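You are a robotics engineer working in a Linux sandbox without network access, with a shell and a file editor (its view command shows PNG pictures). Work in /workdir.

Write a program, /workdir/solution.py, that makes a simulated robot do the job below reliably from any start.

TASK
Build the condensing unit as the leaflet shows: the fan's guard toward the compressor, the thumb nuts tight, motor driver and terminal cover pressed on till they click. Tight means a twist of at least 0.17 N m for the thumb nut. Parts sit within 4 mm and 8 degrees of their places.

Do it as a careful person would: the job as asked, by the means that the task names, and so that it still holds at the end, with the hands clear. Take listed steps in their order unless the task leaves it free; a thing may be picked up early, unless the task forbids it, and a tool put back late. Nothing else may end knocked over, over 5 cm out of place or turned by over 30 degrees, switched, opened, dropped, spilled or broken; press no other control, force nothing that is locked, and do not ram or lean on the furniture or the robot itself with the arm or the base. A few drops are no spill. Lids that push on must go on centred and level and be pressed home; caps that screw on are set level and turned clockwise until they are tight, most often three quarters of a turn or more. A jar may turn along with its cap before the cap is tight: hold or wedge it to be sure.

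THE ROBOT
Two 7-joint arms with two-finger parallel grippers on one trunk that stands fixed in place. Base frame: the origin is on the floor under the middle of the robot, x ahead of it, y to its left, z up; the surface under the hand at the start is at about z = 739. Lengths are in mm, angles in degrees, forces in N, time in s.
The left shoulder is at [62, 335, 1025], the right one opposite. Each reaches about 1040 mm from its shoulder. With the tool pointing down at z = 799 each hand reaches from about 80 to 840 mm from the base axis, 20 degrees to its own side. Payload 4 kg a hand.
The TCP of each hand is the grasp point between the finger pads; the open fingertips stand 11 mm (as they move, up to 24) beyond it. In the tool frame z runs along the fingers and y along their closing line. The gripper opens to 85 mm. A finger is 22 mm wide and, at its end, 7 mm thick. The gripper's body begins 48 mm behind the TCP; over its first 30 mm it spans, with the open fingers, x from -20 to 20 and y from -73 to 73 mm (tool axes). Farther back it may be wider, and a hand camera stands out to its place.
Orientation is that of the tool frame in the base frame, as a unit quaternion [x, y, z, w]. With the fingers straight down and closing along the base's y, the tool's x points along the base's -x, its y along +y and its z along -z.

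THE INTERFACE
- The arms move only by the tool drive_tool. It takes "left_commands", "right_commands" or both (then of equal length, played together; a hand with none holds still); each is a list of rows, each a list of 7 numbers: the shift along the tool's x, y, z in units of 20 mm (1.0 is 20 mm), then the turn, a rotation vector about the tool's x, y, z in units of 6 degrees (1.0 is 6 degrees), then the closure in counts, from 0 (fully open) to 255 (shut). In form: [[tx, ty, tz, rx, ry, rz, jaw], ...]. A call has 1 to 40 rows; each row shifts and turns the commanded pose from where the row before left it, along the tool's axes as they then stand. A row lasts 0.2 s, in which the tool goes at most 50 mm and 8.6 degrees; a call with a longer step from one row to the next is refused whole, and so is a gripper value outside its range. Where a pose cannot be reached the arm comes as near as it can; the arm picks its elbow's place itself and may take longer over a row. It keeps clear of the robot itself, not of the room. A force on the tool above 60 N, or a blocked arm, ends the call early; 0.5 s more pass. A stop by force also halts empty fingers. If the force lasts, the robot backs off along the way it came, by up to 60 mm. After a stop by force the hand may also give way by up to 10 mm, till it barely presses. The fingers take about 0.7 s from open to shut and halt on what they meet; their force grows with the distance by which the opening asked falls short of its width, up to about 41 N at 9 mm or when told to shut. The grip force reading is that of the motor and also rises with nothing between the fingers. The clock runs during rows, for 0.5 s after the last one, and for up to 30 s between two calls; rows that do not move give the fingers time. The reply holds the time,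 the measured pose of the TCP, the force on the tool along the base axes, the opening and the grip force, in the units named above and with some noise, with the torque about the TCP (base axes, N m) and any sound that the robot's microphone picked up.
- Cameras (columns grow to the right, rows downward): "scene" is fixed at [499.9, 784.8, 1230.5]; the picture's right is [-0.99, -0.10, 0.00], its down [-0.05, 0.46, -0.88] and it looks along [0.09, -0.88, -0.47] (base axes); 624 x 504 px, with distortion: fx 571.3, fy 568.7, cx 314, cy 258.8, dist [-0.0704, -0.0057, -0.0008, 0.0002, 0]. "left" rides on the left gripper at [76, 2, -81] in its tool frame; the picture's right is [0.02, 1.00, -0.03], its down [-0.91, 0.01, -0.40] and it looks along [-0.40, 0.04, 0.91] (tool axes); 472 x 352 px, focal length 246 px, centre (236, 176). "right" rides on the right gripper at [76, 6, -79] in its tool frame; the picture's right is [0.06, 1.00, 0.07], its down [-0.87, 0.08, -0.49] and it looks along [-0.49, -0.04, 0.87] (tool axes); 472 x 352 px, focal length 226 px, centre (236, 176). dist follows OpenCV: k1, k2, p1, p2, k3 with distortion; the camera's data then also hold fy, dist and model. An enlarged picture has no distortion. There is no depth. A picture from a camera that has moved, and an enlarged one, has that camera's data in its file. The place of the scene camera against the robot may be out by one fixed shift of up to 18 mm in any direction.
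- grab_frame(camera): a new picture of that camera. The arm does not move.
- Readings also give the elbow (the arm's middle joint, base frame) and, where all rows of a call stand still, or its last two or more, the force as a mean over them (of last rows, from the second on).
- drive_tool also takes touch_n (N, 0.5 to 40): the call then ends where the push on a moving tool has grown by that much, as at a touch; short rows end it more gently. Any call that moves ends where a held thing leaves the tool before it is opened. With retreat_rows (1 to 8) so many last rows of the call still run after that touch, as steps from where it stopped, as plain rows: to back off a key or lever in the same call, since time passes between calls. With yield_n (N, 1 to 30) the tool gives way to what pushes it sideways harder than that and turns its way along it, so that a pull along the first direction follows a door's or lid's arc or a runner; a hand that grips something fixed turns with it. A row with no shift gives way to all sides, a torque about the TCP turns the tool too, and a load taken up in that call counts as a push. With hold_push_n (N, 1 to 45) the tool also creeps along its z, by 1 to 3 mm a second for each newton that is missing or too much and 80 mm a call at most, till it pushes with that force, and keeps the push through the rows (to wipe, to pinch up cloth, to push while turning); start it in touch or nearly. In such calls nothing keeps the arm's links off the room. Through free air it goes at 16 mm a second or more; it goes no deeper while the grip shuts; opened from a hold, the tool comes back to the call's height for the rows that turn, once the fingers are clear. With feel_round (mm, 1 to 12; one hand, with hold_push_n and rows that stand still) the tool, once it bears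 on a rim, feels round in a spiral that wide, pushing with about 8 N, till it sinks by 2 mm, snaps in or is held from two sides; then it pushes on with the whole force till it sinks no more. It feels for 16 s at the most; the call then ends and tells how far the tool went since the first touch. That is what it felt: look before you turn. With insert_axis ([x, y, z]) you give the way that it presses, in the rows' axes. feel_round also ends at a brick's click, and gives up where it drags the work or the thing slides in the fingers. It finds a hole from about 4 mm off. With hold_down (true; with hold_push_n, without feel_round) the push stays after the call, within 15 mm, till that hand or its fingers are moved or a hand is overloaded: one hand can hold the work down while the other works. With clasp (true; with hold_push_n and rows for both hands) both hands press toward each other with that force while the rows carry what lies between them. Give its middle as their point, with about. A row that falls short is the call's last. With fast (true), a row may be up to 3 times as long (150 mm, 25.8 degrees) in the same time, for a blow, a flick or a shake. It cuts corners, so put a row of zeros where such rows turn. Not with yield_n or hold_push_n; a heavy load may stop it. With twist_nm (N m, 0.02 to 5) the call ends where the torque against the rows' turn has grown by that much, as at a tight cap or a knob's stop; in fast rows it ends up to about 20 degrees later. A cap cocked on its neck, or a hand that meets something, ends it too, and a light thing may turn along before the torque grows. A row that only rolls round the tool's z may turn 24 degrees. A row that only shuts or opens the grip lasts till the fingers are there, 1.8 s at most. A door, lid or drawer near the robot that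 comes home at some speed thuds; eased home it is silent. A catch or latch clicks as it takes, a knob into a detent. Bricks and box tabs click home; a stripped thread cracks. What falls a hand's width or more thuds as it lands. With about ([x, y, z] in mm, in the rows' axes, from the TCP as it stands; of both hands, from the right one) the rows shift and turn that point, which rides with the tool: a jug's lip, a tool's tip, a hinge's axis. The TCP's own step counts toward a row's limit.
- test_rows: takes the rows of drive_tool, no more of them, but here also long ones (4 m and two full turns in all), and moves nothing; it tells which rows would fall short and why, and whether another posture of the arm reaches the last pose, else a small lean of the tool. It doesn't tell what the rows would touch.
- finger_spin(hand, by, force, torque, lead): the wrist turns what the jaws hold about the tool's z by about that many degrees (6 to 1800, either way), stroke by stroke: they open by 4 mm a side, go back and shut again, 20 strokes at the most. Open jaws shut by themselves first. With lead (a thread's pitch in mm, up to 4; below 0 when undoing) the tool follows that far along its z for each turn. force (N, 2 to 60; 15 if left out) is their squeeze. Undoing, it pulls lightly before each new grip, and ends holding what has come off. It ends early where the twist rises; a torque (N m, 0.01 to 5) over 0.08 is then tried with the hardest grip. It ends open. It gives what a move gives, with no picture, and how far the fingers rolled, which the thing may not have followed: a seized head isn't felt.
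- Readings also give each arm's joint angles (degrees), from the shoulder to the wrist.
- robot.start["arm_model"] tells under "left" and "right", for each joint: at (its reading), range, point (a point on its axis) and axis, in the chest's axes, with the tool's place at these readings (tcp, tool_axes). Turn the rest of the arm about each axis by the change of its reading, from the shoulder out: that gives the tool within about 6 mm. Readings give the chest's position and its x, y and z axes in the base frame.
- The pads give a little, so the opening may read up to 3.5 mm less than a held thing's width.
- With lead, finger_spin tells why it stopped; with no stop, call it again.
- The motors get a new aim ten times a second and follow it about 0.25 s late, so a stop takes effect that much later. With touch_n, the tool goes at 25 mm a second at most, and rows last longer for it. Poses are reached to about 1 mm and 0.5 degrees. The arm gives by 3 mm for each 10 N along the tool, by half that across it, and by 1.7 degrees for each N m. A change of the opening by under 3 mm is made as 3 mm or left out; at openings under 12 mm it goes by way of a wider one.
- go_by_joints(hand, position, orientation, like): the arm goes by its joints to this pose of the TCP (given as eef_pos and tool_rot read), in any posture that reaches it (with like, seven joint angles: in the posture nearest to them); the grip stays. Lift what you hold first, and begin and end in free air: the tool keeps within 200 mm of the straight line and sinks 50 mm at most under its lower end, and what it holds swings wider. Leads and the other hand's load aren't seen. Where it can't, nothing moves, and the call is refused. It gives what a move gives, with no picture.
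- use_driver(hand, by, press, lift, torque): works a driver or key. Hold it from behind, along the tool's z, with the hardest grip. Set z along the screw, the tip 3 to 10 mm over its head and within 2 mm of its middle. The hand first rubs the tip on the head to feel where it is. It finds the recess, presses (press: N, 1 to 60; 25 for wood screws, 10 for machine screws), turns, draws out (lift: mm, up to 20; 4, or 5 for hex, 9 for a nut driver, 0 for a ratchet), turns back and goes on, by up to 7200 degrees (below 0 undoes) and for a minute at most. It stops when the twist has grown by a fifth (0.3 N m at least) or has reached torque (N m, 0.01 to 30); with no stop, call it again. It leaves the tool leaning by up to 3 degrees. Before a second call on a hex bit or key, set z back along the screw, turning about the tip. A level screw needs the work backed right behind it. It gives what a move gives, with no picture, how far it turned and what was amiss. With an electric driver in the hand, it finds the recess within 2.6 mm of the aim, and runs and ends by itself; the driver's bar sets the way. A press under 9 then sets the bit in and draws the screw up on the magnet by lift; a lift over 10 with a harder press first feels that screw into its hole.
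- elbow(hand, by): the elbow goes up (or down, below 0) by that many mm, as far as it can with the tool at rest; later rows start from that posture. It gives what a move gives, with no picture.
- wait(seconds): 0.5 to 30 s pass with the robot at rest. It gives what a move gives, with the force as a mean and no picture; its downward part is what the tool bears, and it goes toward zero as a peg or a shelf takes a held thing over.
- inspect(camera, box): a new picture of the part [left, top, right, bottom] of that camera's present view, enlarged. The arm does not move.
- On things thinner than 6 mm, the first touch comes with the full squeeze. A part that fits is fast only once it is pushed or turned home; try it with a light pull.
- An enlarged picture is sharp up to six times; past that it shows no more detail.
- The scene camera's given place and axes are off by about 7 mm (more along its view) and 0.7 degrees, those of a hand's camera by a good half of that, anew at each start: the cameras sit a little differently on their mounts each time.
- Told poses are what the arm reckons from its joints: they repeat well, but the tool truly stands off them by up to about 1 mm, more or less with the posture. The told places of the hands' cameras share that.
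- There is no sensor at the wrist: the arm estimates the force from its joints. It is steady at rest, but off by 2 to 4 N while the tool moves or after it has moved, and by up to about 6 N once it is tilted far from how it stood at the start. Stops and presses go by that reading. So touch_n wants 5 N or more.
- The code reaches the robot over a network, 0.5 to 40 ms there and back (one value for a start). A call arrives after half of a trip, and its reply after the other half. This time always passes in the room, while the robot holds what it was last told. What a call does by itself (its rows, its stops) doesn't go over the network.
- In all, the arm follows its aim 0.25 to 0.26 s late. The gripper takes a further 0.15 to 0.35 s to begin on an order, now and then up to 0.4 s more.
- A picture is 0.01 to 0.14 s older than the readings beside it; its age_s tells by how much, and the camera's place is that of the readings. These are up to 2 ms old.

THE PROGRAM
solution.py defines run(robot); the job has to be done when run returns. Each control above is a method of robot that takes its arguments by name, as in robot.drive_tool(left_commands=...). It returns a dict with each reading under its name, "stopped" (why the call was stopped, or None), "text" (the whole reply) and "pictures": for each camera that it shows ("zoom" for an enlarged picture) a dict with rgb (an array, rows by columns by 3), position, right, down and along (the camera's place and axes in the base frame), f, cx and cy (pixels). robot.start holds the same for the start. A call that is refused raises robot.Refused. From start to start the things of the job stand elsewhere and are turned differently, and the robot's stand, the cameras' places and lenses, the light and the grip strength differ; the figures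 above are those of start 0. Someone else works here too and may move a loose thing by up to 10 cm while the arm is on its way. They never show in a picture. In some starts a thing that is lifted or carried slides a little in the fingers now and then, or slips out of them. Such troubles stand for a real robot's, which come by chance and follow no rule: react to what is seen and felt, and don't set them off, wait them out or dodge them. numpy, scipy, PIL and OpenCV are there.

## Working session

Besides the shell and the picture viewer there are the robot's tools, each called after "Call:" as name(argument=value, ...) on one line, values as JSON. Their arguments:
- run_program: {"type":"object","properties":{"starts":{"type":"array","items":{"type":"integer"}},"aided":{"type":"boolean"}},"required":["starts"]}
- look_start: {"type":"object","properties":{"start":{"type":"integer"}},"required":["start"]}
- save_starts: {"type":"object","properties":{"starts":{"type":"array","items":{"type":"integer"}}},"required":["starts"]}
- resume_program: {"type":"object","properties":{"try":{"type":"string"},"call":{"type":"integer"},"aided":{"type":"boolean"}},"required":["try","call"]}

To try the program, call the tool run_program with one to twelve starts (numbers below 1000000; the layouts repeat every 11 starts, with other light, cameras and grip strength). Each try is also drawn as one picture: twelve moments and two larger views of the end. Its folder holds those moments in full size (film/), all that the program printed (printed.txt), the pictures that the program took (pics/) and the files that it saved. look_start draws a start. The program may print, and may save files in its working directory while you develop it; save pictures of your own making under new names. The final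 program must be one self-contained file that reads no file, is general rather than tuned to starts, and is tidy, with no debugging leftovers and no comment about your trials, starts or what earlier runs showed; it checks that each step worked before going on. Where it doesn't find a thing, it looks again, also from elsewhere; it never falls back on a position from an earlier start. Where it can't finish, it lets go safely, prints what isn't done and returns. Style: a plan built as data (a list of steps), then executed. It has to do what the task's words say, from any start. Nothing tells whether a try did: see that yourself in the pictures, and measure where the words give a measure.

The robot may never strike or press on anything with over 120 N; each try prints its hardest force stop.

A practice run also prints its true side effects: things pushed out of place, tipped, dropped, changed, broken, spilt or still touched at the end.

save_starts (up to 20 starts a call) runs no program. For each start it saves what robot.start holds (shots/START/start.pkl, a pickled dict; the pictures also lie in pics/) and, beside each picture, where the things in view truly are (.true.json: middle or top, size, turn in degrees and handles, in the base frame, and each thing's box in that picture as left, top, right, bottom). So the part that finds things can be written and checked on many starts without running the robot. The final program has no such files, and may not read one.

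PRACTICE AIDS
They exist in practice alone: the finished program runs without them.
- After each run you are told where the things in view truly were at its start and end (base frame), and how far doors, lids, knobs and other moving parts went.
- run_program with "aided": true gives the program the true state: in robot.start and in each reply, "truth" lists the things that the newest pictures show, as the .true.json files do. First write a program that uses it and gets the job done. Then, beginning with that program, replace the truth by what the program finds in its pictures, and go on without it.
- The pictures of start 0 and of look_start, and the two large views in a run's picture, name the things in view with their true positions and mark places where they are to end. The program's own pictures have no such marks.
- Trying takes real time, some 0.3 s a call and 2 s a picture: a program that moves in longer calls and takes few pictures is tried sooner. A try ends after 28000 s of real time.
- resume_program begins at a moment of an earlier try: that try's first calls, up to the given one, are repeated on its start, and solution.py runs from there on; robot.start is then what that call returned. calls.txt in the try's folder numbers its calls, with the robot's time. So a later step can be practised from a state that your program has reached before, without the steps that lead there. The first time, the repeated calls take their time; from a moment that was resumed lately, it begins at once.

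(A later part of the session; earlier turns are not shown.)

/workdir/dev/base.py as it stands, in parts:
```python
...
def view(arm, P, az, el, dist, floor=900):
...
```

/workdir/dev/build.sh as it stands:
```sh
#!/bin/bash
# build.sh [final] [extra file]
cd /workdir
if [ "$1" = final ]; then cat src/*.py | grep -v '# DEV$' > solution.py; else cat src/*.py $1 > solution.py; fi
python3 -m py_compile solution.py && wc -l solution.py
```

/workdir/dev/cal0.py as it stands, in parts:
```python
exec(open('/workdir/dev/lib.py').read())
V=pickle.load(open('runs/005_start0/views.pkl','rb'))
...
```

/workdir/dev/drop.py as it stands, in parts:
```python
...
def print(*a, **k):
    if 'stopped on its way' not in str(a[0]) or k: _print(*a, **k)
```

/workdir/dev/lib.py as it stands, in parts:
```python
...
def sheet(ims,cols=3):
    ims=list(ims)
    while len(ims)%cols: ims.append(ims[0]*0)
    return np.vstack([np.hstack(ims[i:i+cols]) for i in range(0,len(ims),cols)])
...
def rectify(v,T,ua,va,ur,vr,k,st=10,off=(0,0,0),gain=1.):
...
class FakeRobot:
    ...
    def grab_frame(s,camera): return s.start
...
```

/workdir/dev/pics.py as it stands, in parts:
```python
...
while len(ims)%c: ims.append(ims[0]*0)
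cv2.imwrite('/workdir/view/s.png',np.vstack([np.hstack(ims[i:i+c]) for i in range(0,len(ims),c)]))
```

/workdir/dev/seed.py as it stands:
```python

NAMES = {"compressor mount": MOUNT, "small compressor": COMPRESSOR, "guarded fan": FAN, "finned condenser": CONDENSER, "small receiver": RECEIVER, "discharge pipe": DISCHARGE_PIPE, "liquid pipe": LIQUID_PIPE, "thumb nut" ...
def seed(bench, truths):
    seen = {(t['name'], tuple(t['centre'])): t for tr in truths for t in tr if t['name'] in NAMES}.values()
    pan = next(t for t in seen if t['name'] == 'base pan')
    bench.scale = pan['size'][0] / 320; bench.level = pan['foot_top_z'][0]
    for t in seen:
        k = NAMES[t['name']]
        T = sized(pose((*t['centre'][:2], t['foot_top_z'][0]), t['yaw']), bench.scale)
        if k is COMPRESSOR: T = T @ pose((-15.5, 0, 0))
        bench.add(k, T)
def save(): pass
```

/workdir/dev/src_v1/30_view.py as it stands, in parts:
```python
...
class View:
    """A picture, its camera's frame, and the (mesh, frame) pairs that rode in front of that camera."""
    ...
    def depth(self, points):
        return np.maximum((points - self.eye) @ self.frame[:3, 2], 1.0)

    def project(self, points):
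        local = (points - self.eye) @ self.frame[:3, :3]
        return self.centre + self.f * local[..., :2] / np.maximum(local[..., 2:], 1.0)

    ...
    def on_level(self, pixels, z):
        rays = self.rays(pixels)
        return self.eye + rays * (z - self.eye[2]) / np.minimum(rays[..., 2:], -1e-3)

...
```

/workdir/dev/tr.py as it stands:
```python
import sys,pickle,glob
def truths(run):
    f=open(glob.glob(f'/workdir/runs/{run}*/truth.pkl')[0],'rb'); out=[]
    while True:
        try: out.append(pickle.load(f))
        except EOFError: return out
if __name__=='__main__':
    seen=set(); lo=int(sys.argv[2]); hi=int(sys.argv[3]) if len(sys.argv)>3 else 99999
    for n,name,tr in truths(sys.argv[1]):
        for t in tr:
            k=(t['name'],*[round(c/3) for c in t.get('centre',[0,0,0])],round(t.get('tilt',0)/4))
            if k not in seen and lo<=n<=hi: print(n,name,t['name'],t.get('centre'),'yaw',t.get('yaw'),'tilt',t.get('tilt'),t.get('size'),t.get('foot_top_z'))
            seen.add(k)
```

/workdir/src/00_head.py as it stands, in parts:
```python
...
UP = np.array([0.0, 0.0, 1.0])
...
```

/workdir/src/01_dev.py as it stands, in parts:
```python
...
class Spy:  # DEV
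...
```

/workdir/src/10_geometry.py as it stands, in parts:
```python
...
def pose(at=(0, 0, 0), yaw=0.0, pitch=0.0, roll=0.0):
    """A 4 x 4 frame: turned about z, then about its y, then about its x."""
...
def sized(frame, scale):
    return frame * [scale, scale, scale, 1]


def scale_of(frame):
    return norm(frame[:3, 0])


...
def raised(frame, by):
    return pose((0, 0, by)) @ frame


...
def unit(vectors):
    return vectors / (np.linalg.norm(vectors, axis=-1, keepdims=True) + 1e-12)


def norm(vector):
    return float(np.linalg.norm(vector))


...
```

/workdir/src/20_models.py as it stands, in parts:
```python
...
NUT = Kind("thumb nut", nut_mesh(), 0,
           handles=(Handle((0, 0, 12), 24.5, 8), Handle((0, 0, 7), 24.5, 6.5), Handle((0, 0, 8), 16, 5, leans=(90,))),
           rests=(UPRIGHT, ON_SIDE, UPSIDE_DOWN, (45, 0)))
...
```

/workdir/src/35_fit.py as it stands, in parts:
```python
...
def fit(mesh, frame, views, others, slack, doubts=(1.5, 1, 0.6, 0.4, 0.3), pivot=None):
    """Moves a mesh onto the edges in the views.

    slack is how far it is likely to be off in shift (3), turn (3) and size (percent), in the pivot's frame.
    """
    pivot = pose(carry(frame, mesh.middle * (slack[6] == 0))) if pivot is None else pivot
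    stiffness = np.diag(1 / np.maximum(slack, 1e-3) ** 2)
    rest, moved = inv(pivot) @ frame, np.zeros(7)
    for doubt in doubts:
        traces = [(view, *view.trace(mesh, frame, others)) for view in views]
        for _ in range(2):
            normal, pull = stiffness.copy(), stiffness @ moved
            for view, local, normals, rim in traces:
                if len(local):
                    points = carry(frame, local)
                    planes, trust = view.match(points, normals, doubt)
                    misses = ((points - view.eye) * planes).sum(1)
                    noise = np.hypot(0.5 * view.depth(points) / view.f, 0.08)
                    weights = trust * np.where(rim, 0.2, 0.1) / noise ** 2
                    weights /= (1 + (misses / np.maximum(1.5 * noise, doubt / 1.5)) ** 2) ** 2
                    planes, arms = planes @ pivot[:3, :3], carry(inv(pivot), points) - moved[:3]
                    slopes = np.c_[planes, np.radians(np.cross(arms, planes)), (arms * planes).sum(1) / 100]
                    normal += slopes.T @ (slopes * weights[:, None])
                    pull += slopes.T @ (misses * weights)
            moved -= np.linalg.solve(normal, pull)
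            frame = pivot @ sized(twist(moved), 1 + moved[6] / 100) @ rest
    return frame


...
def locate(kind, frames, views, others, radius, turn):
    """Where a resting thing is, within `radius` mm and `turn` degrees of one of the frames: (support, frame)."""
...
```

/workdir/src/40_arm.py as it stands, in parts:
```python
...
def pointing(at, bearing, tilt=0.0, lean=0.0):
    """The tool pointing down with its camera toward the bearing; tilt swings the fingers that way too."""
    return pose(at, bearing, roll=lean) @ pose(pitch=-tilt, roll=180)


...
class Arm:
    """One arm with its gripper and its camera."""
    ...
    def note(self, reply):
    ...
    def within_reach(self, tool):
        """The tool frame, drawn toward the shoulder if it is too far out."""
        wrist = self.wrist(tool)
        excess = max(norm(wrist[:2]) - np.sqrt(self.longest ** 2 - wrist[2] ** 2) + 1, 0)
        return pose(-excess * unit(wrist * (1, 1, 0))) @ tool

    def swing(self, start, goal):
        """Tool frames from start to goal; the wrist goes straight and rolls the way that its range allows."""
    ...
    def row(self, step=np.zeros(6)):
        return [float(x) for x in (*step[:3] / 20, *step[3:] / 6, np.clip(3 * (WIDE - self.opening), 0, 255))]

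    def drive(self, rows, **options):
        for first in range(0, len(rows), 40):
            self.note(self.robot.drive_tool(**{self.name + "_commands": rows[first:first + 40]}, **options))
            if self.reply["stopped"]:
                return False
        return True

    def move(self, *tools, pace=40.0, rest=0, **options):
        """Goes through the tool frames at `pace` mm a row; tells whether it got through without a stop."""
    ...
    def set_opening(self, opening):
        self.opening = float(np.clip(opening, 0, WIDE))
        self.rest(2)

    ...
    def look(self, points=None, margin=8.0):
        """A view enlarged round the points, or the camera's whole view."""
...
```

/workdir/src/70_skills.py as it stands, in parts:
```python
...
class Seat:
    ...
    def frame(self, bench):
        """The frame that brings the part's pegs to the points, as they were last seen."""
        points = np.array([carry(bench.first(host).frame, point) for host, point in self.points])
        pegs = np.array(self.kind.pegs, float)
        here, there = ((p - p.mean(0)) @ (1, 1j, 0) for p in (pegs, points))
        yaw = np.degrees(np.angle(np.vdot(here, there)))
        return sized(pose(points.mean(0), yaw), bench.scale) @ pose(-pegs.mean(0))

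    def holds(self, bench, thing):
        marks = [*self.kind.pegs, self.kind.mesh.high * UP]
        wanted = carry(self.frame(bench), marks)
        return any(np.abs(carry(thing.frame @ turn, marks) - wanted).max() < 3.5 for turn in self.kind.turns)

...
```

```bash
cd /workdir && cat > dev/x5.py <<'E'
def run(robot):
    robot = Spy(robot)
    arms=[Arm(robot,n) for n in ('left','right')]
    arm=min(arms,key=lambda a:a.tool[2,3]); start=arm.tool
    arm.look()
    def nut():
        t=min((t for t in robot.truth if 'nut' in t['name']),key=lambda t:norm(np.array(t['centre'])-start[:3,3]))
        return np.array(t['centre']),t['yaw']
    wide=arm.gap; width=wide-8
    arm.opening=wide
    print('offset',start[:3,3]-nut()[0])
    def at(roll):
        T=start@pose(yaw=roll); T[:2,3]=nut()[0][:2]; return T
    def read():
        arm.note(robot.wait(seconds=0.5)); return arm.torque[2],arm.force
    for k in range(3):
        arm.move(at(0),rest=2); arm.set_opening(width-9); arm.move(arm.tool@pose(yaw=55)); arm.set_opening(wide)
    for k in range(16):
        y=nut()[1]; roll=(29.5-y)%45
        arm.move(at(roll),rest=2); arm.set_opening(0); y1=nut()[1]; g=arm.gap
        arm.move(arm.tool@pose(yaw=12),pace=3); t,F=read(); y2=nut()[1]; g2=arm.gap; ff=arm.reply[arm.name+'_finger_force']
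        arm.set_opening(wide); t0,F0=read()
        print(y,y1,y2,nut()[1],'gap',g,g2,ff,'torque',round(t-t0,2),'F',F-F0,re.findall('heard.*',arm.reply['text']),flush=True)
    arm.move(raised(arm.tool,60))
E
dev/build.sh dev/x5.py
```

```text
2018 solution.py
```

Call:
resume_program(try="024_start100", call=410, aided=true)

```text
start 100: the program ran to its end; ended at 1382 s after 112 calls; force stops 0; side effects: none; picture: runs/026_start100/film.png
truly, at the start (base frame, mm): compressor mount middle [699.0, -69.0, 742.0], turned -41.0 degrees; compressor mount middle [750.0, -162.0, 742.0], turned -111.0 degrees; compressor mount middle [611.0, -159.0, 742.0], turned -110.0 degrees; small compressor middle [879.0, -108.0, 791.0], turned -62.0 degrees; guarded fan middle [653.0, 343.0, 781.0], turned -78.0 degrees; finned condenser middle [606.0, 511.0, 806.0], turned 89.0 degrees; small receiver middle [674.0, 448.0, 806.0], turned -68.0 degrees; discharge pipe middle [608.0, 575.0, 762.0], turned 179.0 degrees; liquid pipe middle [550.0, 446.0, 763.0], turned 179.0 degrees; thumb nut middle [685.0, -131.0, 742.0], turned -90.0 degrees; thumb nut middle [556.0, -6.0, 742.0], turned -91.0 degrees; thumb nut middle [627.0, -247.0, 742.0], turned -97.0 degrees; terminal cover middle [697.0, -214.0, 743.0], turned -95.0 degrees; motor driver middle [929.0, -252.0, 759.0], turned 13.0 degrees; base pan middle [766.0, 165.0, 756.0], turned -127.0 degrees; parts board middle [606.0, 507.0, 742.0], turned -91.0 degrees
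truly, at the end (base frame, mm): compressor mount middle [734.0, 105.0, 754.0], turned -34.0 degrees; compressor mount middle [630.0, 77.0, 754.0], turned -110.0 degrees; compressor mount middle [659.0, 182.0, 754.0], turned -60.0 degrees; small compressor middle [664.0, 111.0, 819.0], turned -136.0 degrees; guarded fan middle [653.0, 343.0, 781.0], turned -78.0 degrees; finned condenser middle [606.0, 511.0, 806.0], turned 89.0 degrees; small receiver middle [674.0, 448.0, 806.0], turned -68.0 degrees; discharge pipe middle [608.0, 575.0, 762.0], turned 179.0 degrees; liquid pipe middle [550.0, 446.0, 763.0], turned 179.0 degrees; thumb nut middle [630.0, 77.0, 774.0], turned -137.0 degrees; thumb nut middle [734.0, 104.0, 774.0], turned -58.0 degrees; thumb nut middle [659.0, 181.0, 782.0], turned -90.0 degrees; terminal cover middle [697.0, -214.0, 743.0], turned -95.0 degrees; motor driver middle [929.0, -252.0, 759.0], turned 13.0 degrees; base pan middle [718.0, 189.0, 756.0], turned -135.0 degrees; parts board middle [606.0, 507.0, 742.0], turned -91.0 degrees
offset [-0.8 -3.9 27.9]
-25.0 -25.0 -37.0 -37.0 gap 23.1 23.1 50.8 torque -0.01 F [3.5 0.3 0.6] []
-37.0 -37.0 -49.0 -49.0 gap 23.1 23.1 50.8 torque -0.01 F [-0.1  0.   0.1] []
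-49.0 -49.0 -61.0 -61.0 gap 23.1 23.1 50.9 torque -0.04 F [ 0.1 -0.4  0. ] []
-61.0 -61.0 -73.0 -73.0 gap 23.1 23.1 51.1 torque 0.0 F [ 0.4 -2.3  1.6] []
-73.0 -73.0 -85.0 -85.0 gap 23.1 23.1 51.2 torque 0.01 F [ 0.6 -0.8  0.9] []
-85.0 -85.0 -97.0 -97.0 gap 23.1 23.1 50.8 torque 0.01 F [ 0.1 -0.2  0.2] []
-97.0 -97.0 -108.0 -108.0 gap 23.1 23.1 50.6 torque 0.16 F [ 0.  -0.6  0.1] []
-108.0 -108.0 -117.0 -117.0 gap 23.1 23.5 51.3 torque 0.32 F [ 3.1 -0.9  1.3] []
-117.0 -117.0 -123.0 -123.0 gap 23.1 24.1 50.6 torque 0.28 F [0.6 0.4 0.3] []
-123.0 -123.0 -125.0 -125.0 gap 23.1 24.5 51.0 torque 0.36 F [-0.7  0.2  0. ] []
-125.0 -125.0 -125.0 -125.0 gap 23.1 24.8 50.8 torque 0.29 F [ 0.7 -0.4  0.1] []
-125.0 -125.0 -134.0 -134.0 gap 23.1 23.5 50.8 torque 0.07 F [-0.4  1.6  3.8] []
-134.0 -134.0 -135.0 -135.0 gap 23.1 24.5 50.9 torque 0.27 F [ 0.  -1.4  0.2] []
-135.0 -135.0 -135.0 -135.0 gap 23.1 24.8 50.7 torque 0.4 F [ 0.7 -0.8 -0.3] []
-135.0 -135.0 -136.0 -136.0 gap 23.1 24.5 50.0 torque 0.4 F [ 1.9  1.2 -0.6] []
-136.0 -136.0 -137.0 -137.0 gap 23.1 24.8 50.5 torque 0.37 F [ 0.8  0.5 -0.4] []
```

```bash
cd /workdir && python3 - <<'E'
import glob,json,numpy as np
run='/workdir/runs/024_start100'
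L=[l.split() for l in open(run+'/calls.txt')]
calls=[(int(l[0]),float(l[1])) for l in L if 'inspect' in l[3]]
fs=sorted(glob.glob(run+'/pics/*_zoom.json'),key=lambda f:int(f.split('/')[-1].split('_')[0]))
last=None
for (c,t),f in zip(calls,fs):
    j=json.load(open(f))
    if 325<c<385 or 770<c<905: print(c,t,j['position'],end=' | ')
E
```

```text
328 891.9 [692.5, 140.9, 965.6] | 330 897.5 [813.3, 119.8, 912.0] | 332 899.2 [812.4, 120.3, 882.8] | 335 918.6 [812.6, 120.3, 882.8] | 338 941.3 [812.3, 120.2, 882.2] | 341 960.3 [812.4, 118.7, 881.6] | 344 979.3 [812.4, 118.4, 879.6] | 348 985.5 [810.7, 116.6, 877.6] | 352 991.3 [810.7, 116.7, 877.8] | 356 997.2 [810.7, 119.2, 877.8] | 359 1016.5 [813.1, 119.4, 879.5] | 362 1035.2 [812.3, 119.1, 879.0] | 365 1054.1 [812.0, 118.6, 878.7] | 369 1059.8 [812.7, 119.3, 876.9] | 373 1063.8 [812.0, 119.6, 877.7] | 377 1068.0 [812.8, 119.6, 878.3] | 380 1075.4 [609.0, -4.6, 912.0] | 382 1077.1 [603.6, -6.2, 886.4] | 773 1707.2 [606.8, -3.0, 878.9] | 777 1711.4 [606.6, -3.2, 877.9] | 781 1715.4 [607.0, -3.2, 878.8] | 785 1719.6 [607.0, -3.2, 878.0] | 789 1724.0 [606.6, -2.8, 878.0] | 793 1728.1 [606.9, -3.0, 878.2] | 797 1732.1 [606.6, -2.8, 878.5] | 801 1736.2 [606.1, -2.9, 878.4] | 805 1740.1 [607.2, -3.6, 878.0] | 809 1744.3 [606.5, -3.0, 878.6] | 813 1748.5 [606.9, -3.3, 877.6] | 817 1752.5 [606.9, -3.0, 878.0] | 821 1756.7 [606.5, -2.7, 878.7] | 825 1761.1 [606.8, -2.8, 877.2] | 829 1765.1 [606.1, -2.8, 877.9] | 833 1768.9 [606.6, -3.2, 877.5] | 837 1773.1 [606.9, -2.9, 878.8] | 841 1781.2 [606.4, -2.7, 878.8] | 845 1785.2 [607.4, -3.5, 877.8] | 849 1789.5 [606.2, -3.1, 878.5] | 853 1793.4 [606.5, -3.0, 877.8] | 857 1797.4 [607.2, -2.9, 878.8] | 861 1801.4 [606.6, -3.2, 878.2] | 865 1817.1 [606.6, -3.1, 878.0] | 869 1821.2 [606.7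, -3.4, 878.5] | 873 1832.9 [614.9, 209.1, 1147.2] | 874 1833.4 [614.9, 209.1, 1147.2] | 875 1833.5 [614.9, 209.1, 1147.2] | 877 1842.1 [609.2, 1.6, 908.4] | 879 1844.0 [605.4, -2.5, 877.1] | 883 1850.2 [607.3, -3.8, 877.5] | 887 1854.1 [606.4, -2.8, 877.4] | 891 1865.0 [605.2, 240.1, 911.5] | 893 1866.6 [603.5, 239.0, 883.0] | 896 1885.2 [604.1, 239.0, 882.8] | 899 1903.2 [604.5, 239.9, 882.1] | 902 1920.8 [605.1, 239.4, 880.8] | 
```

```bash
cd /workdir && cat > dev/x5.py <<'E'
def run(robot):
    robot = Spy(robot)
    arms=[Arm(robot,n) for n in ('left','right')]
    arm=min(arms,key=lambda a:a.tool[2,3]); start=arm.tool
    def say(tag):
        robot.grab_frame(camera='scene')
        print(tag,arm.reply['t'],[(t['name'][:7],t['centre'],t['yaw']) for t in robot.truth if 'nut' in t['name'] or 'pan' in t['name']],flush=True)
    wide=arm.gap; width=wide-8
    arm.opening=wide
    arm.move(raised(start,100)); say('start')
    for k in range(2):
        for _ in range(4): arm.note(robot.wait(seconds=30))
        say('waited')
    arm.move(start); third=np.r_[0,0,0,0,0,20.]
    for k in range(3):
        for _ in range(15):
            arm.set_opening(width-9); arm.drive([arm.row(third)]*3,twist_nm=0.4); arm.set_opening(wide); arm.move(start)
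        arm.move(raised(start,100)); say('shaken'); arm.move(start)
    arm.move(raised(arm.tool,60))
E
dev/build.sh dev/x5.py
```

```text
2013 solution.py
```

Call:
resume_program(try="024_start100", call=410, aided=true)

```text
start 100: the program ran to its end; ended at 1729 s after 205 calls; force stops 0; side effects: none; picture: runs/027_start100/film.png
truly, at the start (base frame, mm): compressor mount middle [699.0, -69.0, 742.0], turned -41.0 degrees; compressor mount middle [750.0, -162.0, 742.0], turned -111.0 degrees; compressor mount middle [611.0, -159.0, 742.0], turned -110.0 degrees; small compressor middle [879.0, -108.0, 791.0], turned -62.0 degrees; guarded fan middle [653.0, 343.0, 781.0], turned -78.0 degrees; finned condenser middle [606.0, 511.0, 806.0], turned 89.0 degrees; small receiver middle [674.0, 448.0, 806.0], turned -68.0 degrees; discharge pipe middle [608.0, 575.0, 762.0], turned 179.0 degrees; liquid pipe middle [550.0, 446.0, 763.0], turned 179.0 degrees; thumb nut middle [685.0, -131.0, 742.0], turned -90.0 degrees; thumb nut middle [556.0, -6.0, 742.0], turned -91.0 degrees; thumb nut middle [627.0, -247.0, 742.0], turned -97.0 degrees; terminal cover middle [697.0, -214.0, 743.0], turned -95.0 degrees; motor driver middle [929.0, -252.0, 759.0], turned 13.0 degrees; base pan middle [766.0, 165.0, 756.0], turned -127.0 degrees; parts board middle [606.0, 507.0, 742.0], turned -91.0 degrees
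truly, at the end (base frame, mm): compressor mount middle [736.0, 104.0, 754.0], turned -33.0 degrees; compressor mount middle [632.0, 75.0, 754.0], turned -109.0 degrees; compressor mount middle [660.0, 181.0, 754.0], turned -60.0 degrees; small compressor middle [665.0, 110.0, 819.0], turned -135.0 degrees; guarded fan middle [653.0, 343.0, 781.0], turned -78.0 degrees; finned condenser middle [606.0, 511.0, 806.0], turned 89.0 degrees; small receiver middle [674.0, 448.0, 806.0], turned -68.0 degrees; discharge pipe middle [608.0, 575.0, 762.0], turned 179.0 degrees; thumb nut middle [632.0, 76.0, 774.0], turned -151.0 degrees; thumb nut middle [736.0, 104.0, 774.0], turned -58.0 degrees; thumb nut middle [660.0, 180.0, 782.0], turned -89.0 degrees; terminal cover middle [697.0, -214.0, 743.0], turned -95.0 degrees; motor driver middle [929.0, -252.0, 759.0], turned 13.0 degrees; base pan middle [718.0, 188.0, 756.0], turned -135.0 degrees
start 1236.1 [('thumb n', [630.0, 77.0, 775.0], 106.0), ('thumb n', [734.0, 104.0, 774.0], -59.0), ('thumb n', [659.0, 181.0, 782.0], -90.0), ('base pa', [718.0, 189.0, 756.0], -135.0)]
waited 1358.2 [('thumb n', [630.0, 77.0, 775.0], 106.0), ('thumb n', [734.0, 104.0, 774.0], -59.0), ('thumb n', [659.0, 181.0, 782.0], -90.0), ('base pa', [718.0, 189.0, 756.0], -135.0)]
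waited 1480.3 [('thumb n', [630.0, 77.0, 775.0], 106.0), ('thumb n', [734.0, 104.0, 774.0], -59.0), ('thumb n', [659.0, 181.0, 782.0], -90.0), ('base pa', [718.0, 189.0, 756.0], -135.0)]
shaken 1577.4 [('thumb n', [633.0, 75.0, 774.0], -145.0), ('thumb n', [737.0, 103.0, 774.0], -58.0), ('thumb n', [661.0, 179.0, 782.0], -89.0), ('base pa', [719.0, 187.0, 756.0], -135.0)]
shaken 1654.2 [('thumb n', [632.0, 76.0, 774.0], -151.0), ('thumb n', [736.0, 104.0, 774.0], -58.0), ('thumb n', [660.0, 180.0, 782.0], -89.0), ('base pa', [719.0, 188.0, 756.0], -135.0)]
shaken 1726.8 [('thumb n', [632.0, 76.0, 774.0], -151.0), ('thumb n', [736.0, 104.0, 774.0], -58.0), ('thumb n', [660.0, 180.0, 782.0], -89.0), ('base pa', [718.0, 188.0, 756.0], -135.0)]
```

```bash
cd /workdir && cat > /tmp/k.py <<'E'
exec(open('/workdir/dev/lib.py').read())
run='/workdir/runs/024_start100'
L=[l.split() for l in open(run+'/calls.txt')]
calls=[(int(l[0]),float(l[1])) for l in L if 'inspect' in l[3]]
fs=sorted(glob.glob(run+'/pics/*_zoom.json'),key=lambda f:int(f.split('/')[-1].split('_')[0]))
ims=[]
for (c,t),f in zip(calls,fs):
    if c<370: continue
    j=json.load(open(f)); j['rgb']=cv2.imread(f[:-4]+'png')[:,:,::-1]; v=View(j)
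    P=np.array([735,105,782.])
    if v.holds(v.project(P),10) and v.f/v.depth(P)>1.5:
        im=rectify(v,pose(P),0,1,(-20,20),(20,-20),6,st=200); cv2.putText(im,f'{c} {t:.0f} {v.f/v.depth(P):.1f}',(5,30),0,.5,(0,0,255)); ims.append(im)
cv2.imwrite('/workdir/view/s.png',sheet(ims,6))
print([(c,t) for c,t in calls if c>900])
E
python3 /tmp/k.py
```

```text
[(902, 1920.8), (905, 1938.1), (908, 1956.2), (911, 1974.0), (914, 1990.8), (918, 2003.2), (922, 2009.4), (927, 2031.9), (932, 2038.4), (934, 2047.2), (935, 2048.0), (940, 2054.0), (942, 2058.8), (949, 2073.0), (954, 2079.0), (956, 2084.5), (957, 2084.9), (962, 2091.5), (965, 2107.4), (972, 2120.2), (977, 2126.5), (979, 2131.7), (980, 2131.9), (985, 2139.2), (987, 2144.8), (992, 2151.1), (994, 2156.7), (995, 2157.1), (1000, 2164.7), (1002, 2170.4), (1007, 2176.8), (1009, 2183.2), (1010, 2183.5), (1015, 2190.4), (1017, 2197.2), (1022, 2203.8), (1024, 2209.4), (1025, 2211.6), (1026, 2211.9), (1031, 2218.5), (1033, 2226.3), (1038, 2232.6), (1040, 2240.3), (1041, 2240.6), (1042, 2240.8), (1047, 2247.5)]
```

View /workdir/view/s.png

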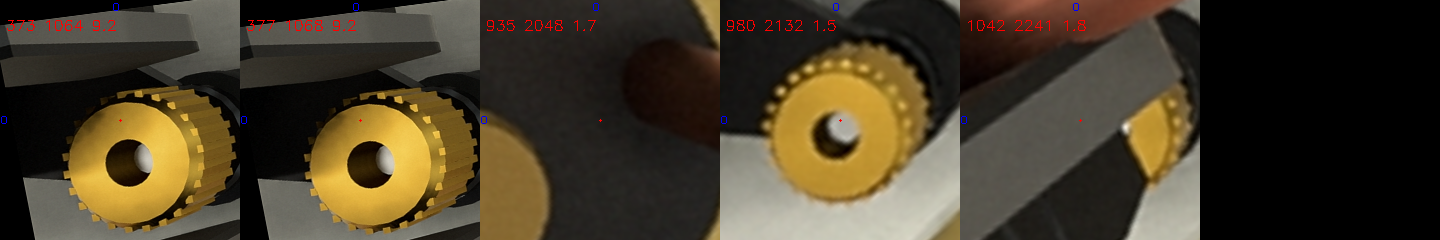

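```bash
cd /workdir && cat > dev/x5.py <<'E'
def run(robot):
    robot = Spy(robot)
    arms=[Arm(robot,n) for n in ('left','right')]
    arm=min(arms,key=lambda a:a.tool[2,3]); start=arm.tool
    wide=arm.gap; width=wide-8
    arm.opening=wide
    goal=pointing((734,104,start[2,3]-1),11)
    arm.move(raised(start,170),*[arm.within_reach(t) for t in arm.swing(raised(start,170),raised(goal,170))],arm.within_reach(raised(goal,100)),raised(goal,40),rest=2); arm.move(goal,pace=10); start=goal
    arm.look()
    def nut():
        t=min((t for t in robot.truth if 'nut' in t['name']),key=lambda t:norm(np.array(t['centre'])-start[:3,3]))
        return np.array(t['centre']),t['yaw']
    def at(roll):
        T=start@pose(yaw=roll); T[:2,3]=nut()[0][:2]; return T
    def read():
        arm.note(robot.wait(seconds=0.5)); return arm.torque[2],arm.force
    for k in range(6):
        y=nut()[1]; roll=(29.5-y+11+110)%45
        arm.move(at(roll),rest=2); arm.set_opening(0); y1=nut()[1]; g=arm.gap
        arm.move(arm.tool@pose(yaw=12),pace=3); t,F=read(); y2=nut()[1]; g2=arm.gap; ff=arm.reply[arm.name+'_finger_force']
        arm.set_opening(wide); t0,F0=read()
        print(y,y1,y2,nut()[1],'gap',g,g2,ff,'torque',round(t-t0,2),'F',F-F0,re.findall('heard.*',arm.reply['text']),flush=True)
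    arm.move(raised(arm.tool,60))
E
dev/build.sh dev/x5.py
```

```text
2017 solution.py
```

Call:
resume_program(try="024_start100", call=410, aided=true)

```text
start 100: the program ran to its end; ended at 1291 s after 42 calls; force stops 0; side effects: none; picture: runs/028_start100/film.png
truly, at the start (base frame, mm): compressor mount middle [699.0, -69.0, 742.0], turned -41.0 degrees; compressor mount middle [750.0, -162.0, 742.0], turned -111.0 degrees; compressor mount middle [611.0, -159.0, 742.0], turned -110.0 degrees; small compressor middle [879.0, -108.0, 791.0], turned -62.0 degrees; guarded fan middle [653.0, 343.0, 781.0], turned -78.0 degrees; finned condenser middle [606.0, 511.0, 806.0], turned 89.0 degrees; small receiver middle [674.0, 448.0, 806.0], turned -68.0 degrees; discharge pipe middle [608.0, 575.0, 762.0], turned 179.0 degrees; liquid pipe middle [550.0, 446.0, 763.0], turned 179.0 degrees; thumb nut middle [685.0, -131.0, 742.0], turned -90.0 degrees; thumb nut middle [556.0, -6.0, 742.0], turned -91.0 degrees; thumb nut middle [627.0, -247.0, 742.0], turned -97.0 degrees; terminal cover middle [697.0, -214.0, 743.0], turned -95.0 degrees; motor driver middle [929.0, -252.0, 759.0], turned 13.0 degrees; base pan middle [766.0, 165.0, 756.0], turned -127.0 degrees; parts board middle [606.0, 507.0, 742.0], turned -91.0 degrees
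truly, at the end (base frame, mm): compressor mount middle [733.0, 105.0, 754.0], turned -34.0 degrees; compressor mount middle [629.0, 77.0, 754.0], turned -110.0 degrees; compressor mount middle [658.0, 182.0, 754.0], turned -60.0 degrees; small compressor middle [663.0, 111.0, 819.0], turned -136.0 degrees; guarded fan middle [653.0, 343.0, 781.0], turned -78.0 degrees; finned condenser middle [606.0, 511.0, 806.0], turned 89.0 degrees; small receiver middle [674.0, 448.0, 806.0], turned -68.0 degrees; discharge pipe middle [608.0, 575.0, 762.0], turned 179.0 degrees; liquid pipe middle [550.0, 446.0, 763.0], turned 179.0 degrees; thumb nut middle [629.0, 78.0, 775.0], turned 106.0 degrees; thumb nut middle [733.0, 104.0, 774.0], turned -100.0 degrees; thumb nut middle [658.0, 181.0, 782.0], turned -90.0 degrees; terminal cover middle [697.0, -214.0, 743.0], turned -95.0 degrees; motor driver middle [929.0, -252.0, 759.0], turned 13.0 degrees; base pan middle [717.0, 189.0, 756.0], turned -136.0 degrees; leaflet middle [1088.0, -134.0, 872.0], turned -76.0 degrees
-59.0 -64.0 -74.0 -74.0 gap 23.1 23.5 50.5 torque 0.24 F [1.5 3.1 0.2] []
-74.0 -78.0 -89.0 -89.0 gap 23.1 23.5 51.0 torque 0.03 F [-2.6 -1.6 -0.1] []
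-89.0 -89.0 -90.0 -90.0 gap 24.1 25.2 50.2 torque 0.35 F [1.2 1.9 1.1] []
-90.0 -93.0 -96.0 -96.0 gap 23.5 24.5 50.7 torque 0.36 F [-1.1  1.   1.1] []
-96.0 -96.0 -100.0 -100.0 gap 24.1 24.8 50.4 torque 0.33 F [-0.6  0.5  2.2] []
-100.0 -100.0 -100.0 -100.0 gap 24.1 25.2 51.2 torque 0.39 F [-0.3 -0.3  0.1] []
```

```bash
cd /workdir && cat > dev/x5.py <<'E'
def run(robot):
    robot = Spy(robot)
    arms=[Arm(robot,n) for n in ('left','right')]
    arm=min(arms,key=lambda a:a.tool[2,3]); start=arm.tool
    arm.look()
    def nut():
        t=min((t for t in robot.truth if 'nut' in t['name']),key=lambda t:norm(np.array(t['centre'])-start[:3,3]))
        return np.array(t['centre']),t['yaw']
    wide=arm.gap; width=wide-8
    arm.opening=wide
    def at(roll):
        T=start@pose(yaw=roll); T[:2,3]=nut()[0][:2]; return T
    for k in range(3):
        arm.move(at(0),rest=2); arm.set_opening(width-9); arm.move(arm.tool@pose(yaw=55)); arm.set_opening(wide)
    for by in (20,20,20,20,12,12,12,-10,-10,-10,-10,20,12,12,12,12,12):
        y=nut()[1]; roll=(29.5-y)%45
        arm.move(at(roll),rest=2); arm.set_opening(0); y1=nut()[1]
        arm.move(arm.tool@pose(yaw=by),pace=3); arm.set_opening(wide)
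        print(by,y,y1,nut()[1],end='; ')
    arm.move(raised(arm.tool,60))
E
dev/build.sh dev/x5.py
```

```text
2014 solution.py
```

Call:
resume_program(try="024_start100", call=410, aided=true)

```text
start 100: the program ran to its end; ended at 1356 s after 84 calls; force stops 0; side effects: none; picture: runs/029_start100/film.png
truly, at the start (base frame, mm): compressor mount middle [699.0, -69.0, 742.0], turned -41.0 degrees; compressor mount middle [750.0, -162.0, 742.0], turned -111.0 degrees; compressor mount middle [611.0, -159.0, 742.0], turned -110.0 degrees; small compressor middle [879.0, -108.0, 791.0], turned -62.0 degrees; guarded fan middle [653.0, 343.0, 781.0], turned -78.0 degrees; finned condenser middle [606.0, 511.0, 806.0], turned 89.0 degrees; small receiver middle [674.0, 448.0, 806.0], turned -68.0 degrees; discharge pipe middle [608.0, 575.0, 762.0], turned 179.0 degrees; liquid pipe middle [550.0, 446.0, 763.0], turned 179.0 degrees; thumb nut middle [685.0, -131.0, 742.0], turned -90.0 degrees; thumb nut middle [556.0, -6.0, 742.0], turned -91.0 degrees; thumb nut middle [627.0, -247.0, 742.0], turned -97.0 degrees; terminal cover middle [697.0, -214.0, 743.0], turned -95.0 degrees; motor driver middle [929.0, -252.0, 759.0], turned 13.0 degrees; base pan middle [766.0, 165.0, 756.0], turned -127.0 degrees; parts board middle [606.0, 507.0, 742.0], turned -91.0 degrees
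truly, at the end (base frame, mm): compressor mount middle [735.0, 105.0, 754.0], turned -34.0 degrees; compressor mount middle [630.0, 77.0, 754.0], turned -109.0 degrees; compressor mount middle [659.0, 182.0, 754.0], turned -60.0 degrees; small compressor middle [664.0, 110.0, 819.0], turned -135.0 degrees; guarded fan middle [653.0, 343.0, 781.0], turned -78.0 degrees; finned condenser middle [606.0, 511.0, 806.0], turned 89.0 degrees; small receiver middle [674.0, 448.0, 806.0], turned -68.0 degrees; discharge pipe middle [608.0, 575.0, 762.0], turned 179.0 degrees; liquid pipe middle [550.0, 446.0, 763.0], turned 179.0 degrees; thumb nut middle [630.0, 77.0, 774.0], turned -125.0 degrees; thumb nut middle [735.0, 105.0, 774.0], turned -58.0 degrees; thumb nut middle [659.0, 181.0, 782.0], turned -90.0 degrees; terminal cover middle [697.0, -214.0, 743.0], turned -95.0 degrees; motor driver middle [929.0, -252.0, 759.0], turned 13.0 degrees; base pan middle [718.0, 189.0, 756.0], turned -135.0 degrees; parts board middle [606.0, 507.0, 742.0], turned -91.0 degrees
20 -25.0 -25.0 -45.0; 20 -45.0 -45.0 -65.0; 20 -65.0 -65.0 -85.0; 20 -85.0 -85.0 -104.0; 12 -104.0 -104.0 -114.0; 12 -114.0 -114.0 -121.0; 12 -121.0 -121.0 -124.0; -10 -124.0 -124.0 -115.0; -10 -115.0 -115.0 -106.0; -10 -106.0 -106.0 -98.0; -10 -98.0 -96.0 -87.0; 20 -87.0 -87.0 -106.0; 12 -106.0 -106.0 -118.0; 12 -118.0 -118.0 -123.0; 12 -123.0 -123.0 -124.0; 12 -124.0 -124.0 -124.0; 12 -124.0 -124.0 -125.0;
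```

```bash
cd /workdir && sed -i 's/np.maximum(slack, 1e-3) \*\* 2/np.maximum(slack, 1e-6) ** 2/' src/35_fit.py && cat > /tmp/k.py <<'E'
exec(open('/workdir/dev/lib.py').read())
def stud_depth(view, frame):
    depths = np.arange(3, 13, 0.05)
    away = unit((frame[:3,3] - view.eye) * (1, 1, 0))
    wall = frame[:3,3] + scale_of(frame) * (4 * away + (16 - depths[:, None]) * UP)
    px=view.project(wall)[None].astype('f4')
    blue=np.log(cv2.remap(cv2.GaussianBlur(view.rgb,(0,0),1),px,None,cv2.INTER_LINEAR)[0,:,2]+20)
    g=blue[6:]-blue[:-6]
    return depths[3+g.argmax()],g.max()
for run,scale,level in (('024_start100',1.005,734),('024_start101',0.985,735)):
    run='/workdir/runs/'+run
    L=[l.split() for l in open(run+'/calls.txt')]
    calls=[(int(l[0]),float(l[1])) for l in L if 'inspect' in l[3]]
    fs=sorted(glob.glob(run+'/pics/*_zoom.json'),key=lambda f:int(f.split('/')[-1].split('_')[0]))
    for (c,t),f in zip(calls,fs):
        j=json.load(open(f))
        if not (j['position'][2]<890 and abs(j['along'][2]+.9)<.06) or ('100' in run and 450<c<880): continue
        j['rgb']=cv2.imread(f[:-4]+'png')[:,:,::-1]; v=View(j)
        z=level+34*scale; P=v.on_level(np.array([236,195.]),z+10); T=sized(pose((*P[:2],z)),scale)
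        s,T=locate(NUT,[T],[v],[],7,0)
        if s<.4: continue
        F=fit(NUT.mesh,T,[v],[],(5,5,5,0,0,0,0),(1,.6,.4,.3,.2))
        d,g=stud_depth(v,F)
        print(c,f'{s:.2f} h {(F[2,3]-level)/scale-32:.2f} d {d:.2f} {stud_depth(v,T)[0]:.2f} g {g:.1f}',end=' | ')
    print()
E
python3 /tmp/k.py
```

```text
247 0.41 h -0.57 d 9.90 10.50 g 0.7 | 269 0.52 h 1.25 d 9.65 9.60 g 0.6 | 332 0.90 h 2.25 d 10.20 10.20 g 0.9 | 335 0.89 h 1.49 d 10.10 10.05 g 0.9 | 338 0.88 h 0.46 d 10.20 10.10 g 0.9 | 341 0.83 h 0.70 d 10.20 10.20 g 0.9 | 344 0.81 h 0.73 d 10.25 10.40 g 0.8 | 348 0.76 h -0.59 d 10.25 10.65 g 0.8 | 352 0.78 h -0.73 d 10.35 10.55 g 0.7 | 356 0.80 h -0.82 d 10.10 10.40 g 0.8 | 359 0.79 h -0.00 d 10.40 10.35 g 0.7 | 362 0.74 h 1.85 d 7.45 7.45 g 0.5 | 365 0.75 h -0.26 d 6.00 6.30 g 0.4 | 369 0.75 h 0.84 d 6.30 6.25 g 0.5 | 373 0.74 h -0.80 d 6.10 6.35 g 0.5 | 377 0.76 h 0.76 d 6.10 6.20 g 0.5 | 382 0.89 h 2.79 d 10.05 10.15 g 0.8 | 385 0.92 h 1.61 d 9.85 9.85 g 0.8 | 388 0.87 h 0.78 d 9.85 9.75 g 0.8 | 391 0.84 h 0.05 d 10.00 9.95 g 0.8 | 394 0.83 h -1.01 d 10.00 9.90 g 0.8 | 397 0.80 h -0.40 d 9.90 10.05 g 0.8 | 400 0.77 h 1.09 d 9.15 9.10 g 0.5 | 403 0.82 h -0.30 d 8.30 8.55 g 0.5 | 407 0.78 h -0.02 d 7.95 7.95 g 0.5 | 410 0.81 h 0.19 d 6.10 6.35 g 0.4 | 414 0.76 h 0.99 d 6.00 6.25 g 0.4 | 418 0.77 h 1.51 d 6.30 6.30 g 0.4 | 422 0.78 h 0.94 d 5.65 5.95 g 0.4 | 426 0.81 h 2.31 d 5.80 5.90 g 0.5 | 430 0.80 h 2.10 d 6.15 6.20 g 0.5 | 434 0.79 h 2.41 d 6.10 5.95 g 0.4 | 438 0.79 h 2.01 d 6.05 6.10 g 0.4 | 442 0.79 h 1.86 d 5.75 5.90 g 0.5 | 446 0.78 h 2.08 d 6.00 6.10 g 0.4 | 450 0.77 h 1.94 d 5.75 5.85 g 0.4 | 883 0.80 h 2.04 d 5.90 5.90 g 0.5 | 887 0.80 h 1.94 d 6.05 6.10 g 0.5 | 893 0.91 h 2.36 d 10.25 10.25 g 0.3 | 896 0.88 h 2.01 d 10.25 10.25 g 0.3 | 899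 0.87 h 0.61 d 10.25 10.25 g 0.3 | 902 0.86 h 0.32 d 10.30 10.50 g 0.4 | 905 0.80 h 0.88 d 9.80 9.75 g 0.5 | 908 0.74 h 1.34 d 9.05 9.10 g 0.5 | 911 0.72 h 0.94 d 8.15 8.20 g 0.4 | 914 0.67 h -0.19 d 7.15 7.05 g 0.4 | 918 0.66 h 0.54 d 4.90 4.70 g 0.3 | 922 0.61 h -0.83 d 6.65 6.80 g 0.4 | 
182 0.83 h -1.78 d 10.05 10.25 g 0.8 | 197 0.63 h -2.01 d 12.80 12.80 g 0.2 | 225 0.63 h 1.90 d 12.30 12.25 g 0.6 | 228 0.59 h 0.48 d 12.25 12.10 g 0.6 | 231 0.58 h 4.13 d 10.90 11.60 g 0.6 | 234 0.59 h 6.31 d 10.40 11.05 g 0.7 | 237 0.59 h 6.93 d 10.40 10.25 g 0.4 | 240 0.64 h 5.95 d 8.25 8.10 g 0.3 | 243 0.77 h 4.76 d 10.25 10.25 g 0.4 | 247 0.87 h 3.77 d 6.20 6.20 g 0.2 | 250 0.83 h 4.05 d 6.05 6.25 g 0.3 | 253 0.83 h 5.00 d 6.00 6.05 g 0.3 | 257 0.86 h 4.34 d 6.10 6.15 g 0.2 | 261 0.85 h 4.72 d 6.00 6.15 g 0.3 | 264 0.85 h 4.01 d 6.00 6.15 g 0.2 | 267 0.84 h 4.87 d 6.00 6.20 g 0.2 | 271 0.85 h 4.64 d 6.05 6.15 g 0.3 | 274 0.84 h 4.08 d 6.10 6.25 g 0.3 | 278 0.86 h 4.10 d 6.05 6.15 g 0.3 | 281 0.86 h 4.04 d 6.10 6.15 g 0.2 | 285 0.83 h 4.27 d 6.05 6.15 g 0.3 | 289 0.83 h 4.24 d 6.10 6.20 g 0.3 | 293 0.84 h 4.09 d 6.05 6.15 g 0.3 | 297 0.84 h 4.20 d 6.05 6.20 g 0.3 | 301 0.82 h 4.12 d 6.05 6.20 g 0.2 | 305 0.85 h 4.29 d 6.05 6.15 g 0.2 | 309 0.82 h 4.30 d 6.10 6.25 g 0.2 | 313 0.81 h 4.30 d 6.00 6.25 g 0.3 | 317 0.83 h 4.08 d 6.05 6.10 g 0.2 | 321 0.84 h 4.25 d 6.05 6.25 g 0.2 | 325 0.84 h 4.18 d 6.00 6.20 g 0.3 | 328 0.83 h 4.43 d 6.00 6.20 g 0.3 | 342 0.85 h 3.93 d 6.05 6.20 g 0.2 | 346 0.82 h 4.45 d 6.05 6.10 g 0.3 | 350 0.82 h 4.03 d 6.00 6.20 g 0.3 | 355 0.56 h 1.41 d 12.15 12.10 g 0.9 | 358 0.57 h 0.46 d 12.00 11.90 g 0.8 | 361 0.53 h -0.60 d 12.20 11.65 g 0.8 | 364 0.61 h 6.85 d 10.40 10.95 g 0.9 | 367 0.57 h 7.48 d 10.15 9.75 g 0.5 | 370 0.64 h 6.07 d 10.35 10.15 g 0.6 | 373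 0.69 h 5.60 d 10.45 7.95 g 0.5 | 376 0.80 h 5.15 d 10.25 10.30 g 0.5 | 379 0.84 h 4.28 d 7.95 8.15 g 0.3 | 383 0.88 h 3.86 d 6.05 6.15 g 0.3 | 387 0.86 h 4.52 d 7.40 7.65 g 0.3 | 391 0.87 h 3.74 d 7.65 7.80 g 0.3 | 395 0.90 h 3.81 d 7.60 7.60 g 0.3 | 399 0.84 h 3.91 d 7.50 7.65 g 0.3 | 402 0.87 h 4.27 d 6.05 6.15 g 0.3 | 405 0.84 h 4.13 d 6.05 6.10 g 0.3 | 416 0.81 h 4.24 d 7.60 7.70 g 0.3 | 420 0.84 h 4.14 d 6.00 6.15 g 0.3 | 424 0.83 h 4.65 d 6.00 6.10 g 0.3 | 428 0.88 h 4.46 d 7.40 7.50 g 0.3 | 432 0.85 h 4.16 d 7.55 7.70 g 0.3 | 438 0.59 h 1.58 d 12.55 12.50 g 0.4 | 441 0.60 h 0.65 d 12.50 12.30 g 0.4 | 444 0.54 h -0.24 d 12.60 12.00 g 0.4 | 447 0.57 h 7.21 d 10.25 10.10 g 0.5 | 450 0.58 h 6.32 d 9.30 9.20 g 0.4 | 453 0.64 h 5.55 d 8.15 7.80 g 0.4 | 456 0.81 h 4.34 d 7.10 7.00 g 0.3 | 459 0.83 h 3.58 d 6.15 6.10 g 0.3 | 463 0.86 h 3.38 d 6.20 6.15 g 0.3 | 467 0.85 h 3.95 d 6.00 6.05 g 0.4 | 548 0.56 h 0.50 d 10.25 10.05 g 0.0 | 
```

```bash
cd /workdir && grep -H "dragged" runs/*/dev.txt | cut -c6-120; python3 dev/tr.py 019_start4 215 400 | grep -i "pan\|small comp" | cut -c1-100 | head -20;  python3 dev/tr.py 019_start6 200 400 | grep -i "pan\|small comp" | cut -c1-100 | head
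```

```text
022_start0/dev.txt:[248]   dragged None [ 7.3  4.6 -0.7]
023_start0/dev.txt:[240]   dragged None [7.2 3.6 2.3]
023_start1/dev.txt:[285]   dragged None [ 7.3 -0.5  2.7]
023_start2/dev.txt:[210]   dragged None [ 5.4 -4.   0.9]
023_start3/dev.txt:[212]   dragged None [ 6.9  2.6 -0.8]
023_start7/dev.txt:[240]   dragged None [12.5  1.3  1.3]Traceback (most recent call last):
  File "/workdir/dev/tr.py", line 9, in <module>
    for n,name,tr in truths(sys.argv[1]):
                     ~~~~~~^^^^^^^^^^^^^
  File "/workdir/dev/tr.py", line 3, in truths
    f=open(glob.glob(f'/workdir/runs/{run}*/truth.pkl')[0],'rb'); out=[]
           ~~~~~~~~~~~~~~~~~~~~~~~~~~~~~~~~~~~~~~~~~~~~^^^
IndexError: list index out of range
Traceback (most recent call last):
  File "/workdir/dev/tr.py", line 9, in <module>
    for n,name,tr in truths(sys.argv[1]):
                     ~~~~~~^^^^^^^^^^^^^
  File "/workdir/dev/tr.py", line 3, in truths
    f=open(glob.glob(f'/workdir/runs/{run}*/truth.pkl')[0],'rb'); out=[]
           ~~~~~~~~~~~~~~~~~~~~~~~~~~~~~~~~~~~~~~~~~~~~^^^
IndexError: list index out of range
```

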